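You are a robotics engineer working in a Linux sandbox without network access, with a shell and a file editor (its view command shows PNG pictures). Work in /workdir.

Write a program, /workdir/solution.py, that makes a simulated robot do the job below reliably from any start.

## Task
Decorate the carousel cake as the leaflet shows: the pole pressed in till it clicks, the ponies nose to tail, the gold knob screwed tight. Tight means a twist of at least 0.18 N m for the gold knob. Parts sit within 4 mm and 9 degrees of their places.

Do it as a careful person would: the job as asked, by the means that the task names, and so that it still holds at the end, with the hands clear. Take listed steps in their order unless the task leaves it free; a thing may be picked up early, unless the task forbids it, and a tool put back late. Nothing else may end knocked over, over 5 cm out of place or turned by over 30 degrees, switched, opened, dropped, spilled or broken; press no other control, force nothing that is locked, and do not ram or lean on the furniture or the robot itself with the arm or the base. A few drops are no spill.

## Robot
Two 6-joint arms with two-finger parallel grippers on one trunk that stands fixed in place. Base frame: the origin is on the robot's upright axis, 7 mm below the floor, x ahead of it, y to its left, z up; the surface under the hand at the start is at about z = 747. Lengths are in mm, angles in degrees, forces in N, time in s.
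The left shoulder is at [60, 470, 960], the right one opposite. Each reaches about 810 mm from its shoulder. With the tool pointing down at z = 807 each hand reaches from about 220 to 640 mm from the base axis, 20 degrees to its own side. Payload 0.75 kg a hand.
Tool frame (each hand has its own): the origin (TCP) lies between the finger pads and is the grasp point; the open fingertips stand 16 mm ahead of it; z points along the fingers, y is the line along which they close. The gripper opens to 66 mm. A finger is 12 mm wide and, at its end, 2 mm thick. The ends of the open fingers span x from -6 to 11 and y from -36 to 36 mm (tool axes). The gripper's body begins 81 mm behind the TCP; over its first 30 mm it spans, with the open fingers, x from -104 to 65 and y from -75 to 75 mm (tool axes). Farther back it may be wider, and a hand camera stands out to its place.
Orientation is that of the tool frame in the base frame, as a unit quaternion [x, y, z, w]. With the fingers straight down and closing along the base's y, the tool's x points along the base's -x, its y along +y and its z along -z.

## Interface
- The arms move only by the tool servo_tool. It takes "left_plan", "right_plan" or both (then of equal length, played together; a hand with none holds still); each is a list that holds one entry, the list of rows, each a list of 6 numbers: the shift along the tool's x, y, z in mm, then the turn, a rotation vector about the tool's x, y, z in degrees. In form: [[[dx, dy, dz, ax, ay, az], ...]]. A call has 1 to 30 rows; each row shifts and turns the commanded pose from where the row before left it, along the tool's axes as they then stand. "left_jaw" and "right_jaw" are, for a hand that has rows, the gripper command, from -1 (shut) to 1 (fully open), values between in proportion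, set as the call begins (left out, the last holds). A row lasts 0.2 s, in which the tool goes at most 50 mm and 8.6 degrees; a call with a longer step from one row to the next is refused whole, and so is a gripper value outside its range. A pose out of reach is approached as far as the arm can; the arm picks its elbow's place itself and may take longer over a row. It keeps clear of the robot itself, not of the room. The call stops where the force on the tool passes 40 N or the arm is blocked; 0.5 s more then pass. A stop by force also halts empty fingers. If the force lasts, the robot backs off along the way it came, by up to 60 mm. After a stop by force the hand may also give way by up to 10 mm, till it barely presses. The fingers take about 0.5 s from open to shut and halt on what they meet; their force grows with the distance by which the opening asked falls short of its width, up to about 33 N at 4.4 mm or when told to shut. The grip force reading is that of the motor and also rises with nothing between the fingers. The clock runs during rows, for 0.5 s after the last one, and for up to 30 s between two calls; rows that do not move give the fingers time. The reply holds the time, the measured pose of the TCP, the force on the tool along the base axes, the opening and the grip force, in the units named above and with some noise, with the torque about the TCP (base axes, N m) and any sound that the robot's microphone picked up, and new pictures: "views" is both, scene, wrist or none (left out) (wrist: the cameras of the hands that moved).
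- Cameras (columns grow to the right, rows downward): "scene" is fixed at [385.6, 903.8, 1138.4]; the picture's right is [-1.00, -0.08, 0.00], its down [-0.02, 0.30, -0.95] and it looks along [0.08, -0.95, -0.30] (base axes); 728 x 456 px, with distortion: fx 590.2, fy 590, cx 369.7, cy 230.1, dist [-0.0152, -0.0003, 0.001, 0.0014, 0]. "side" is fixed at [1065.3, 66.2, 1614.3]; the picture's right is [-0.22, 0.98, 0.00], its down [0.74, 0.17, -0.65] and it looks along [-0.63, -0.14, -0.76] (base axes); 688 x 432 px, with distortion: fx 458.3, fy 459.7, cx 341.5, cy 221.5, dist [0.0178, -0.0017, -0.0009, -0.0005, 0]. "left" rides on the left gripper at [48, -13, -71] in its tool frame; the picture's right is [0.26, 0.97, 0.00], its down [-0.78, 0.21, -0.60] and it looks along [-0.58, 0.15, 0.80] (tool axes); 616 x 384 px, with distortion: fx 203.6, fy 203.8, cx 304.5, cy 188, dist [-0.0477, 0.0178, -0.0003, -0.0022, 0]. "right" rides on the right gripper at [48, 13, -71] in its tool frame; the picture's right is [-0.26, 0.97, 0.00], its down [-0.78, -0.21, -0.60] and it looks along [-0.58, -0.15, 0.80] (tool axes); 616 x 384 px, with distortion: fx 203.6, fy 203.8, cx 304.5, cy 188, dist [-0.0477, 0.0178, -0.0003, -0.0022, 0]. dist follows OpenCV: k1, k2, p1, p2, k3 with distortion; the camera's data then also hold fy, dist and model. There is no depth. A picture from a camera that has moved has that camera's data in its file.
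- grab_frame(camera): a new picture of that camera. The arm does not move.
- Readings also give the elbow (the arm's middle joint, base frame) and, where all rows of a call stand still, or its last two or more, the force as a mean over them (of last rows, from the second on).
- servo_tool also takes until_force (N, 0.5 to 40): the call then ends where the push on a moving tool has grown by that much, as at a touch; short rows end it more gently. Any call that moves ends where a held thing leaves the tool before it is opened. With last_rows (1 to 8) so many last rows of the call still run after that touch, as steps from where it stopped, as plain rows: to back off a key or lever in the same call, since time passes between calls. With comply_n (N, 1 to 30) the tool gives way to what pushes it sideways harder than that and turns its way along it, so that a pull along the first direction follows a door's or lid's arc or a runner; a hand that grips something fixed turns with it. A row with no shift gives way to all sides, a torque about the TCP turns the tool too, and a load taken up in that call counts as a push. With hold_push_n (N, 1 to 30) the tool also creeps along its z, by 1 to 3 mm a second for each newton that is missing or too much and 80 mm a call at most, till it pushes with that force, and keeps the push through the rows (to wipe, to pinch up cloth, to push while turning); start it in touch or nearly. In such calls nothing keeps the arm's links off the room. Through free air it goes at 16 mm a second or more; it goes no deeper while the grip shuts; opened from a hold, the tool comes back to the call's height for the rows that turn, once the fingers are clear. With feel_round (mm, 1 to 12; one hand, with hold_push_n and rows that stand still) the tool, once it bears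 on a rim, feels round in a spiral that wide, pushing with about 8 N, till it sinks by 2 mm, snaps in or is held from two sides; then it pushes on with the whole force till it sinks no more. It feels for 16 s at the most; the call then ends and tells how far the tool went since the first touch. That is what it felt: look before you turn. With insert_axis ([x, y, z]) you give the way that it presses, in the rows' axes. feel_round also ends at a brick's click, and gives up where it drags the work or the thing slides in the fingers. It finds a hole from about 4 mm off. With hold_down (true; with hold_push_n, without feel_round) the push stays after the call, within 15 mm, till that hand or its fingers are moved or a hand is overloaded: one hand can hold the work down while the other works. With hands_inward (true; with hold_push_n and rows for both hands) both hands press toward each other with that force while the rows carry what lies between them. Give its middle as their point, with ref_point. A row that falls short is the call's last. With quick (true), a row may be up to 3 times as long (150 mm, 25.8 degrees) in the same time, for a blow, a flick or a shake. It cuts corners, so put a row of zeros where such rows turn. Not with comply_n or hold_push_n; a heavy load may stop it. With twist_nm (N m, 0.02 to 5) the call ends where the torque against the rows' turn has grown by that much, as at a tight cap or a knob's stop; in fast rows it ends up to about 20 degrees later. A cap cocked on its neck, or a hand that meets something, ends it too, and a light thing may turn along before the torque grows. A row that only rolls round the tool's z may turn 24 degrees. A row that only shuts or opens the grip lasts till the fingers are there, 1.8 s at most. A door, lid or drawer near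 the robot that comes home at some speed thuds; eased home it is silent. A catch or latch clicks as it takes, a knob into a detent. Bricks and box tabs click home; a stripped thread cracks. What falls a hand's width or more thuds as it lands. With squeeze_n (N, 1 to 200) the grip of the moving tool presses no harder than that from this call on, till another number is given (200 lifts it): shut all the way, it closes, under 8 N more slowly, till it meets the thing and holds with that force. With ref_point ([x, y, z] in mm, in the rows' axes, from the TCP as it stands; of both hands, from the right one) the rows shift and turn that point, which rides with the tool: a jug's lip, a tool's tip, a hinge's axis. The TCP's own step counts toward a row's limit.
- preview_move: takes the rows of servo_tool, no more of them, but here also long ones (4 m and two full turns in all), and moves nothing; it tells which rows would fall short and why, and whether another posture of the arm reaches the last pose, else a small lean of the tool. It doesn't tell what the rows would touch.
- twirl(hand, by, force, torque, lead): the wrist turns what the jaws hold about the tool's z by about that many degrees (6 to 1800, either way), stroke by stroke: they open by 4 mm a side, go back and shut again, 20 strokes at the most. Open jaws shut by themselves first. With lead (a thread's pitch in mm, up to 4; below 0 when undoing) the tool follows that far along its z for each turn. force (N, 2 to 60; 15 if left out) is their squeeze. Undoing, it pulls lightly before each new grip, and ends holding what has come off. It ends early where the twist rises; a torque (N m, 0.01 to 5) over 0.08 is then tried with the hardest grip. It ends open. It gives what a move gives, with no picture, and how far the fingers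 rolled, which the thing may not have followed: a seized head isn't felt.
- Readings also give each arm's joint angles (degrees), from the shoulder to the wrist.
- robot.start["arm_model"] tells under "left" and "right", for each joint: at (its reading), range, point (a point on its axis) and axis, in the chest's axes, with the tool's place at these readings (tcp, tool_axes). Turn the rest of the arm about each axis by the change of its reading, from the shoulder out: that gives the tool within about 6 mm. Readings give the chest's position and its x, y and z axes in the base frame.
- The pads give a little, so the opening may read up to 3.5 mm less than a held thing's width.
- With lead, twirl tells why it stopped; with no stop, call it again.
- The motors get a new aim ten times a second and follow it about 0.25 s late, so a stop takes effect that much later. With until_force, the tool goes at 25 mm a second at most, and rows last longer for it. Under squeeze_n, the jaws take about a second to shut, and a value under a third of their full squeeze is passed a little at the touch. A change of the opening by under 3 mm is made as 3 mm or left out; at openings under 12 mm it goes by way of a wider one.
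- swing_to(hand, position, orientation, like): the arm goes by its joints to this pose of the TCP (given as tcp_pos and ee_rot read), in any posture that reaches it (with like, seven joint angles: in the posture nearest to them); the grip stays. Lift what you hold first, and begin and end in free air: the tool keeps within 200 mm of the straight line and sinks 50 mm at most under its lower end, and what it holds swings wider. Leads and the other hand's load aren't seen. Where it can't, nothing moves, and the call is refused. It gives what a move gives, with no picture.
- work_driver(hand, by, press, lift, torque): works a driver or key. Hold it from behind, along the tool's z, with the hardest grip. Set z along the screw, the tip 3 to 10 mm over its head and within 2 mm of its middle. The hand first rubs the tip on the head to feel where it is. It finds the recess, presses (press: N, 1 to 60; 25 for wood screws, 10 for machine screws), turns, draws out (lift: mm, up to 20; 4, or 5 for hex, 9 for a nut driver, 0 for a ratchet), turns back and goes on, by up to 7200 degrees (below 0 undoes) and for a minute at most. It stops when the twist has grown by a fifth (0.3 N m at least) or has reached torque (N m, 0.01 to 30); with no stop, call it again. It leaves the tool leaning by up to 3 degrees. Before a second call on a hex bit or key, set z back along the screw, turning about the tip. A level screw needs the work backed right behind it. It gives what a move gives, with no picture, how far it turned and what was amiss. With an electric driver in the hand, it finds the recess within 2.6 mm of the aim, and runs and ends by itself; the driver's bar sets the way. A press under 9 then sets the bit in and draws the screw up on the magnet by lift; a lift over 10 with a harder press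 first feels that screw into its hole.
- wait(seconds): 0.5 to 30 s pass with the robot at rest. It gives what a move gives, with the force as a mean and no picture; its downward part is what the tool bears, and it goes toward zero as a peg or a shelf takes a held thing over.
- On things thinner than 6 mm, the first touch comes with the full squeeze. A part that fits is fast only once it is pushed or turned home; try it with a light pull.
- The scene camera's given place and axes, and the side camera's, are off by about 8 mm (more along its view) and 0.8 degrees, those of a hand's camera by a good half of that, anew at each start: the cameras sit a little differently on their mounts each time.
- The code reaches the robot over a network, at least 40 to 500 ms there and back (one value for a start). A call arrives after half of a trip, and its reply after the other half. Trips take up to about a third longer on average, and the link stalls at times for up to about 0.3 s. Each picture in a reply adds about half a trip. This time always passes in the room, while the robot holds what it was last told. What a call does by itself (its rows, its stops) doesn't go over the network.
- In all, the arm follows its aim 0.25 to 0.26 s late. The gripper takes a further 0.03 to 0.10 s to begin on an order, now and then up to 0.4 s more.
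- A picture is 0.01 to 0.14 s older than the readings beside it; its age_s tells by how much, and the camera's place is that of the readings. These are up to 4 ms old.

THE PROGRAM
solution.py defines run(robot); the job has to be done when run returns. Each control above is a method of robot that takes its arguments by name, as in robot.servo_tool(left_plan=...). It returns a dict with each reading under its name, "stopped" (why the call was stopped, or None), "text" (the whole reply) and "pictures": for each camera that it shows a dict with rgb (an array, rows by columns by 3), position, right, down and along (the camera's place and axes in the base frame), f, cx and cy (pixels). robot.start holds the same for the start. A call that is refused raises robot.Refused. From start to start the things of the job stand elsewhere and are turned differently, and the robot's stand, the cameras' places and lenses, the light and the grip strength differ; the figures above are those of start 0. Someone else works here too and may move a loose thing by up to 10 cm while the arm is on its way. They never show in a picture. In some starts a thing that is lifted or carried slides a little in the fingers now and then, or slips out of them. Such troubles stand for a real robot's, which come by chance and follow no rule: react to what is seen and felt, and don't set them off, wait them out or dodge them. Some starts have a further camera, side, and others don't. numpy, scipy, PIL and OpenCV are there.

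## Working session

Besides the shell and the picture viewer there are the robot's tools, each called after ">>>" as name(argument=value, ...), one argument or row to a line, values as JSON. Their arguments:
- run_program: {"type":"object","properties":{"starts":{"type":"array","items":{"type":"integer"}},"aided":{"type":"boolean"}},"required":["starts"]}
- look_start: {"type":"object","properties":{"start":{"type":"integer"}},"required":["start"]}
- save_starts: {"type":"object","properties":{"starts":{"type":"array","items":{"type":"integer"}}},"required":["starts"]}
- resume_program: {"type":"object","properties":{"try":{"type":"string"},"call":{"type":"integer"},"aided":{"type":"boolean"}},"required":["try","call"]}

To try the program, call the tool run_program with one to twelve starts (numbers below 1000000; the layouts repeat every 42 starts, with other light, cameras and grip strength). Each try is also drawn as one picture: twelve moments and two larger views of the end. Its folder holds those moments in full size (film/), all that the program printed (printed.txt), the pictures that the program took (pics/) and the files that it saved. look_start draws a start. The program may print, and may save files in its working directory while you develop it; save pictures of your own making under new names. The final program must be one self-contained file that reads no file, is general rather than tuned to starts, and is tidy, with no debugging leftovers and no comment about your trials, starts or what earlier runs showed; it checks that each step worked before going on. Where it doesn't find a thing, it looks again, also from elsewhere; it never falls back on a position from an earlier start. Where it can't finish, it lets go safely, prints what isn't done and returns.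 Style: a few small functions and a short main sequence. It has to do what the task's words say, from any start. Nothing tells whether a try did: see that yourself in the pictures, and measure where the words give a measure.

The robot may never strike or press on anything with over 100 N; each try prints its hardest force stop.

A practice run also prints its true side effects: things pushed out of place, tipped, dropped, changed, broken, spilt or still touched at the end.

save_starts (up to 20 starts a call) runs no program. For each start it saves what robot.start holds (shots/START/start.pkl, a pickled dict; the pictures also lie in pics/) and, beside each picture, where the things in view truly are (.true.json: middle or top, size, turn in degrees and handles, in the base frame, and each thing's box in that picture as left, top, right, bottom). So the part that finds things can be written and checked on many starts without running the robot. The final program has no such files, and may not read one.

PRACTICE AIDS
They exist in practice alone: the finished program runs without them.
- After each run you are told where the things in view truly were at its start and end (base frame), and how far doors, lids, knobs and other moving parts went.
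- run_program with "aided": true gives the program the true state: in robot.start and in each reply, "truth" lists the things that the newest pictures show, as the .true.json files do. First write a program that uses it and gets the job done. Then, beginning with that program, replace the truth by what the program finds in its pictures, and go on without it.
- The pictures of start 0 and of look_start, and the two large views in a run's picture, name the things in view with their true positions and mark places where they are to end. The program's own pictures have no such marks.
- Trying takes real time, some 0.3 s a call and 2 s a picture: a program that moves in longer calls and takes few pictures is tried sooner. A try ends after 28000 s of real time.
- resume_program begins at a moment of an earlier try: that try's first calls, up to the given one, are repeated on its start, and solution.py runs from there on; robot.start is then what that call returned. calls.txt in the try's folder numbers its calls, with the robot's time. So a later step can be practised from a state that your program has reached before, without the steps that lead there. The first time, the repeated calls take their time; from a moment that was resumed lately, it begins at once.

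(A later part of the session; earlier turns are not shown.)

```bash
cd /workdir; grep END runs/033*/log.txt; ./lg '033_start14' 0 150 'xxx' | head -150
```

```text
runs/033_start12/log.txt:[1052] END 1804s cpu 308 mem 214
runs/033_start13/log.txt:[924] END 1496s cpu 312 mem 213
runs/033_start14/log.txt:[230] END 446s cpu 142 mem 214
[1] TRUTH []
[44] FOUND cake True [0.8 0.8] [457.1 -99.6 733.6] tilt 0.0 yaw 40.5
[44] FOUND leaflet True [0.8 0.8] [652.1 -112.3 731.9] tilt 0.0 yaw 1.6
[44] FOUND deck True [0.9 0.9] [526.5 154.8 733.1] tilt 0.0 yaw -21.8
[44] FOUND canopy True [0.9 0.9] [334.0 196.9 733.2] tilt 0.0 yaw -19.3
[44] FOUND rack True [0.7 0.7] [461.0 -376.7 732.5] tilt 0.0 yaw 174.1
[44] FOUND block True [0.9 0.9] [510.9 309.7 732.7] tilt 0.0 yaw 154.5
[44] FOUND barrel True [0.8 0.8] [419.6 -555.7 732.4] tilt 0.0 yaw 0.0
[44] FOUND knob True [0.9 0.4] [700.8 236.7 734.1] tilt 0.0 yaw -0.0
[44] FOUND pole False [0.0] [0. 0. 0.] tilt 0.0 yaw 0.0
[44] FOUND pole True [0.9] [485.9 322.0 740.5] tilt 0.3 yaw -175.5
[44] FOUND flag True [0.9 0.9] [536.4 297.6 738.1] tilt 2.9 yaw -115.4
[44] FOUND pink pony False [0.9 0.9] [0. 0. 0.] tilt 0.0 yaw 0.0
[44] FOUND pink pony True [0.9 0.9] [488.7 -379.8 737.9] tilt 3.0 yaw -96.3
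[44] FOUND white pony True [0.9 0.9] [480.7 -457.4 737.9] tilt 3.0 yaw -95.9
[44] FOUND pink pony False [0.9 0.8] [0. 0. 0.] tilt 0.0 yaw 0.0
[44] FOUND pink pony False [0.9 0.9] [0. 0. 0.] tilt 0.0 yaw 0.0
[44] FOUND pink pony True [0.9 0.9] [432.9 -373.8 737.8] tilt 3.2 yaw -95.8
[44] FOUND white pony True [0.9 0.8] [497. -301.9 738.0] tilt 3.4 yaw -96.3
[44] FOUND pink pony False [0.9 0.9] [0. 0. 0.] tilt 0.0 yaw 0.0
[44] FOUND pink pony True [0.8 0.8] [440.9 -296.1 737.8] tilt 3.3 yaw -96.3
[44] FOUND white pony True [0.9 0.9] [425.4 -451.2 737.3] tilt 3.8 yaw -96.2
[44] FOUND pink meringue True [0.9 0.9] [290.2 -503.6 733.1] tilt 0.0 yaw 0.0
[44] FOUND yellow meringue True [0.9 0.9] [560.6 -298.6 734.1] tilt 0.0 yaw 0.0
[44] FOUND pink meringue True [0.9 0.9] [239.9 -238.5 733.4] tilt 0.0 yaw 0.0
[44] FOUND yellow meringue True [0.9 0.9] [338.1 -364.2 733.4] tilt 0.0 yaw -0.0
[44] FOUND pink meringue True [0.9 0.9] [366.7 -274.2 733.6] tilt 0.0 yaw 0.0
[44] FOUND yellow meringue True [0.9 0.9] [338.1 -364.2 733.4] tilt 0.0 yaw -0.0
[44] FOUND pink meringue True [0.9 0.9] [278.8 -388.2 733.1] tilt 0.0 yaw 0.0
[44] FOUND yellow meringue True [0.9 0.9] [338.1 -364.2 733.4] tilt 0.0 yaw 0.0
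[44] STATE saved 150s
[44] PLAN yellow meringue 2 cost 5.5 right lean 28 h 12 from [338. -364. 733.] to cake [341. -137. 746.] turn -95
[46] locate yellow meringue 1 seen 0.8 d [0.7 0.4 -0.1] dtilt 0.0 at [338.9 -363.8 733.3] tilt 0.0 yaw 0.0
[48] settle 2.5 calls 2 err [1.9 0.1 0.7]
[49] settle 1 calls 1 err [0.3 -0.1 -0.2]
[50] grasp opening 22.2
[51] glide {} err [-0.4 0.0 -1.2] F [0.2, -0.9, -6.0] open 22.2
[53] settle 3 calls 1 err [1.0 -1.2 -1.3]
[54] locate yellow meringue 1 seen 0.8 d [0.9 0.5 -0.2] dtilt 1.8 at [342.4 -138.1 758.7] tilt 1.9 yaw -94.7
[54] locate cake 1 seen 0.6 d [0.2 0.3 -0.3] dtilt 0.0 at [457.3 -99.2 733.2] tilt 0.0 yaw -4.5
[59] settle 0.9 calls 5 err [-0.4 0.0 -0.8]
[60] glide {'push': 0.5} err [0.5 -0.6 1.3] F [-2.0, -4.0, 4.3] open 22.2
[61] glide {'push': 1.5} err [1.1 0.3 0.7] F [0.3, -0.1, 4.4] open 22.2
[63] glide {} err [2.1 1.8 1.6] F [5.0, 7.1, -5.5] open 34.3
[64] locate cake 1 seen 0.8 d [0.4 -0.0 -0.1] dtilt 0.0 at [457.8 -99.3 733.1] tilt 0.0 yaw -4.4
[64] locate yellow meringue 1 seen 0.7 d [-0.8 0.0 0.0] dtilt 0.4 at [341.8 -136.9 745.9] tilt 0.7 yaw -94.8
[64] sits True [0.3 0.4 0.8 0.6 -0.3 -90.3]
[64] STATE saved 185s
[64] PLAN pink meringue 2 cost 4.7 right lean 14 h 12 from [240. -239. 733.] to cake [402. -208. 745.] turn -109
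[67] locate pink meringue 1 seen 0.9 d [-0.0 0.6 -0.0] dtilt 0.0 at [239.9 -237.8 733.4] tilt 0.0 yaw 0.0
[68] settle 2.5 calls 1 err [2.0 -0.5 1.4]
[70] settle 1 calls 2 err [0.6 0.0 -0.5]
[71] grasp opening 22.7
[72] glide {} err [-0.3 -1.5 -1.1] F [-0.7, -2.3, -5.6] open 22.7
[74] settle 3 calls 1 err [-1.1 0.8 0.2]
[75] locate pink meringue 1 seen 0.8 d [0.4 1.4 0.4] dtilt 1.9 at [401.6 -206.4 759.4] tilt 1.5 yaw -109.6
[75] locate cake 1 seen 0.7 d [-0.1 0.3 -0.0] dtilt 0.0 at [457.6 -99. 733.0] tilt 0.0 yaw -4.4
[78] settle 0.9 calls 3 err [0.0 -0.5 -0.2]
[79] glide {'push': 0.5} err [-0.4 0.6 0.5] F [-3.6, -1.9, 5.7] open 22.7
[81] glide {} err [0.3 2.6 0.3] F [6.8, 6.2, -4.4] open 33.7
[82] locate cake 1 seen 0.7 d [0.2 -0.4 0.2] dtilt 0.0 at [457.9 -99.4 733.3] tilt 0.0 yaw -4.4
[82] locate pink meringue 1 seen 0.8 d [0.1 -0.0 -0.0] dtilt 0.1 at [402.2 -208.0 745.7] tilt 0.3 yaw -109.3
[82] sits True [-0.3 0.4 0.4 -0.2 0.2 -104.9]
[82] STATE saved 208s
[84] locate cake 1 seen 0.9 d [-0.3 0.4 -1.0] dtilt 0.0 at [457.6 -98.9 732.2] tilt 0.0 yaw -4.7
[86] settle 2.5 calls 2 err [2.3 -0.5 -1.0]
[88] settle 1 calls 2 err [0.4 0.3 -0.5]
[89] glide {} err [8.5 -2.4 2.0] F [14.5, 7.7, -4.5] open 38.3
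[90] glide {} err [9.0 -4.5 3.6] F [14.9, 5.1, -3.1] open 38.3
[91] glide {} err [5.4 -2.5 2.6] F [12.6, 6.1, -2.0] open 38.3
[92] glide {} err [3.2 -1.2 1.2] F [12.3, 4.4, -3.8] open 38.3
[93] glide {} err [0.9 0.5 1.2] F [11.1, 5.0, -2.6] open 38.3
[94] glide {} err [0.5 0.5 0.8] F [9.2, 4.1, -3.9] open 38.3
[95] REPLY servo_tool {'heard': 'thud'} None
[95] glide {} err [-6.0 1.1 -1.0] F [-5.0, -5.3, 2.6] open 38.1
[96] glide {} err [-8.5 4.6 -1.8] F [5.9, 5.7, -3.3] open 37.6
[97] glide {} err [-4.6 -0.6 -3.1] F [0.0, -0.7, -6.6] open 37.6
[98] locate cake 1 seen 0.9 d [-4.3 -1.7 0.2] dtilt 0.0 at [343.2 -105.7 732.4] tilt 0.0 yaw -5.3
[98] CAKE at [343.2 -105.7 732.4]
[98] STATE saved 231s
[98] PLAN yellow meringue 2 cost 8.0 right lean 7 h 11 from [338. -364. 733.] to cake [460. -69. 744.] turn -80
[98] PLAN yellow meringue 5 cost 8.0 right lean 7 h 11 from [338. -364. 733.] to cake [460. -69. 744.] turn -80
[101] locate yellow meringue 1 seen 0.0 FAILED d [0.8 -0.8 0.0] dtilt 0.0 at [339.0 -365.0 733.5] tilt 0.0 yaw -0.0
[101] TROUBLE the yellow meringue is not where it should be
[103] glide {} err [-1.7 0.5 -0.8] F [-0.6, -1.5, -6.2] open 37.6
[145] locate cake 20 seen 0.8 d [0.0 -0.3 1.2] dtilt 0.0 at [343.2 -106.0 733.6] tilt 0.0 yaw -5.3
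[145] locate leaflet 20 seen 0.8 d [-0.2 -0.1 0.2] dtilt 0.0 at [651.8 -112.4 732.2] tilt 0.0 yaw 1.6
[145] locate deck 20 seen 0.9 d [-0.0 -0.0 0.0] dtilt 0.0 at [526.4 154.8 733.1] tilt 0.0 yaw -21.8
[145] locate canopy 20 seen 0.9 d [0.0 -0.0 0.1] dtilt 0.0 at [334.0 196.9 733.4] tilt 0.0 yaw -19.3
[145] locate rack 20 seen 0.9 d [-0. 0.0 -0.0] dtilt 0.0 at [461.0 -376.7 732.5] tilt 0.0 yaw 174.1
[145] locate block 20 seen 0.9 d [0.2 -0.1 -0.2] dtilt 0.0 at [511.2 309.5 732.4] tilt 0.0 yaw 154.5
[145] locate barrel 20 seen 0.9 d [-0.0 -0.0 0.0] dtilt 0.0 at [419.6 -555.8 732.4] tilt 0.0 yaw -0.0
[145] locate knob 20 seen 0.9 d [0.2 -0.0 -0.1] dtilt 0.0 at [701.0 236.7 734.0] tilt 0.0 yaw 0.0
[145] locate pole 20 seen 0.9 d [-0.2 0.0 -0.0] dtilt 0.0 at [485.9 321.9 740.2] tilt 0.3 yaw -175.5
[145] locate flag 20 seen 0.9 d [-0.2 0.4 0.4] dtilt 0.2 at [536.5 297.9 738.3] tilt 3.2 yaw -115.3
[145] locate pink pony 20 seen 0.9 d [0.0 -0.1 0.2] dtilt 0.0 at [488.7 -379.9 738.1] tilt 3.0 yaw -95.9
[145] locate white pony 20 seen 0.9 d [0.0 -0.2 0.5] dtilt 0.2 at [480.7 -457.6 738.4] tilt 2.9 yaw -95.9
[145] locate pink pony 20 seen 0.9 d [-0.0 -0.1 0.3] dtilt 0.1 at [432.8 -373.9 738.2] tilt 3.1 yaw -96.6
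[145] locate white pony 20 seen 0.9 d [-0.4 0.1 0.2] dtilt 0.4 at [496.5 -301.8 738.2] tilt 3.5 yaw -96.1
[145] locate pink pony 20 seen 0.8 d [0.1 -0.0 0.1] dtilt 0.1 at [441.1 -296.2 738.0] tilt 3.4 yaw -95.8
[145] locate white pony 20 seen 0.8 d [-0.2 -0.2 0.7] dtilt 0.6 at [425.1 -451.3 737.9] tilt 3.3 yaw -95.7
[145] locate pink meringue 20 seen 0.9 d [0.0 0.0 0.1] dtilt 0.0 at [290.2 -503.6 733.2] tilt 0.0 yaw 0.0
[145] locate yellow meringue 20 seen 0.9 d [0.0 -0.1 -0.0] dtilt 0.0 at [560.7 -298.7 734.1] tilt 0.0 yaw 0.0
[145] locate pink meringue 20 seen 0.8 d [-0.5 -1.0 -0.1] dtilt 0.1 at [285.4 -214.8 746.0] tilt 0.2 yaw -110.2
[145] locate yellow meringue 20 seen 0.0 FAILED d [0.0 -0.1 0.0] dtilt 0.0 at [338.2 -364.4 733.4] tilt 0.0 yaw -0.0
[145] TROUBLE the yellow meringue is not where it should be
[145] locate pink meringue 20 seen 0.9 d [-0.2 -0.1 0.3] dtilt 0.0 at [366.5 -274.3 733.9] tilt 0.0 yaw 0.0
[145] locate yellow meringue 20 seen 0.0 FAILED d [1.0 0.2 -0.0] dtilt 0.0 at [339.1 -363.9 733.4] tilt 0.0 yaw -0.0
[145] TROUBLE the yellow meringue is not where it should be
[145] locate pink meringue 20 seen 0.0 FAILED d [0.7 0.0 -0.0] dtilt 0.0 at [279.5 -388.2 733.0] tilt 0.0 yaw 0.0
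[145] TROUBLE the pink meringue is not where it should be
[145] locate yellow meringue 20 seen 0.8 d [-1.3 1.4 0.0] dtilt 0.2 at [225.4 -140.5 746.5] tilt 0.8 yaw -95.6
[145] FOUND yellow meringue True [0.9 0.9] [332.1 -430.0 733.3] tilt 0.0 yaw -0.0
[145] FOUND yellow meringue False [0.4 0.4] [338.1 -364.2 733.4] tilt 0.0 yaw -0.0
[145] FOUND yellow meringue False [0.5 0.3] [338.1 -364.2 733.4] tilt 0.0 yaw -0.0
[145] FOUND pink meringue True [0.9 0.9] [218.2 -319.2 733.7] tilt 0.0 yaw -0.0
```

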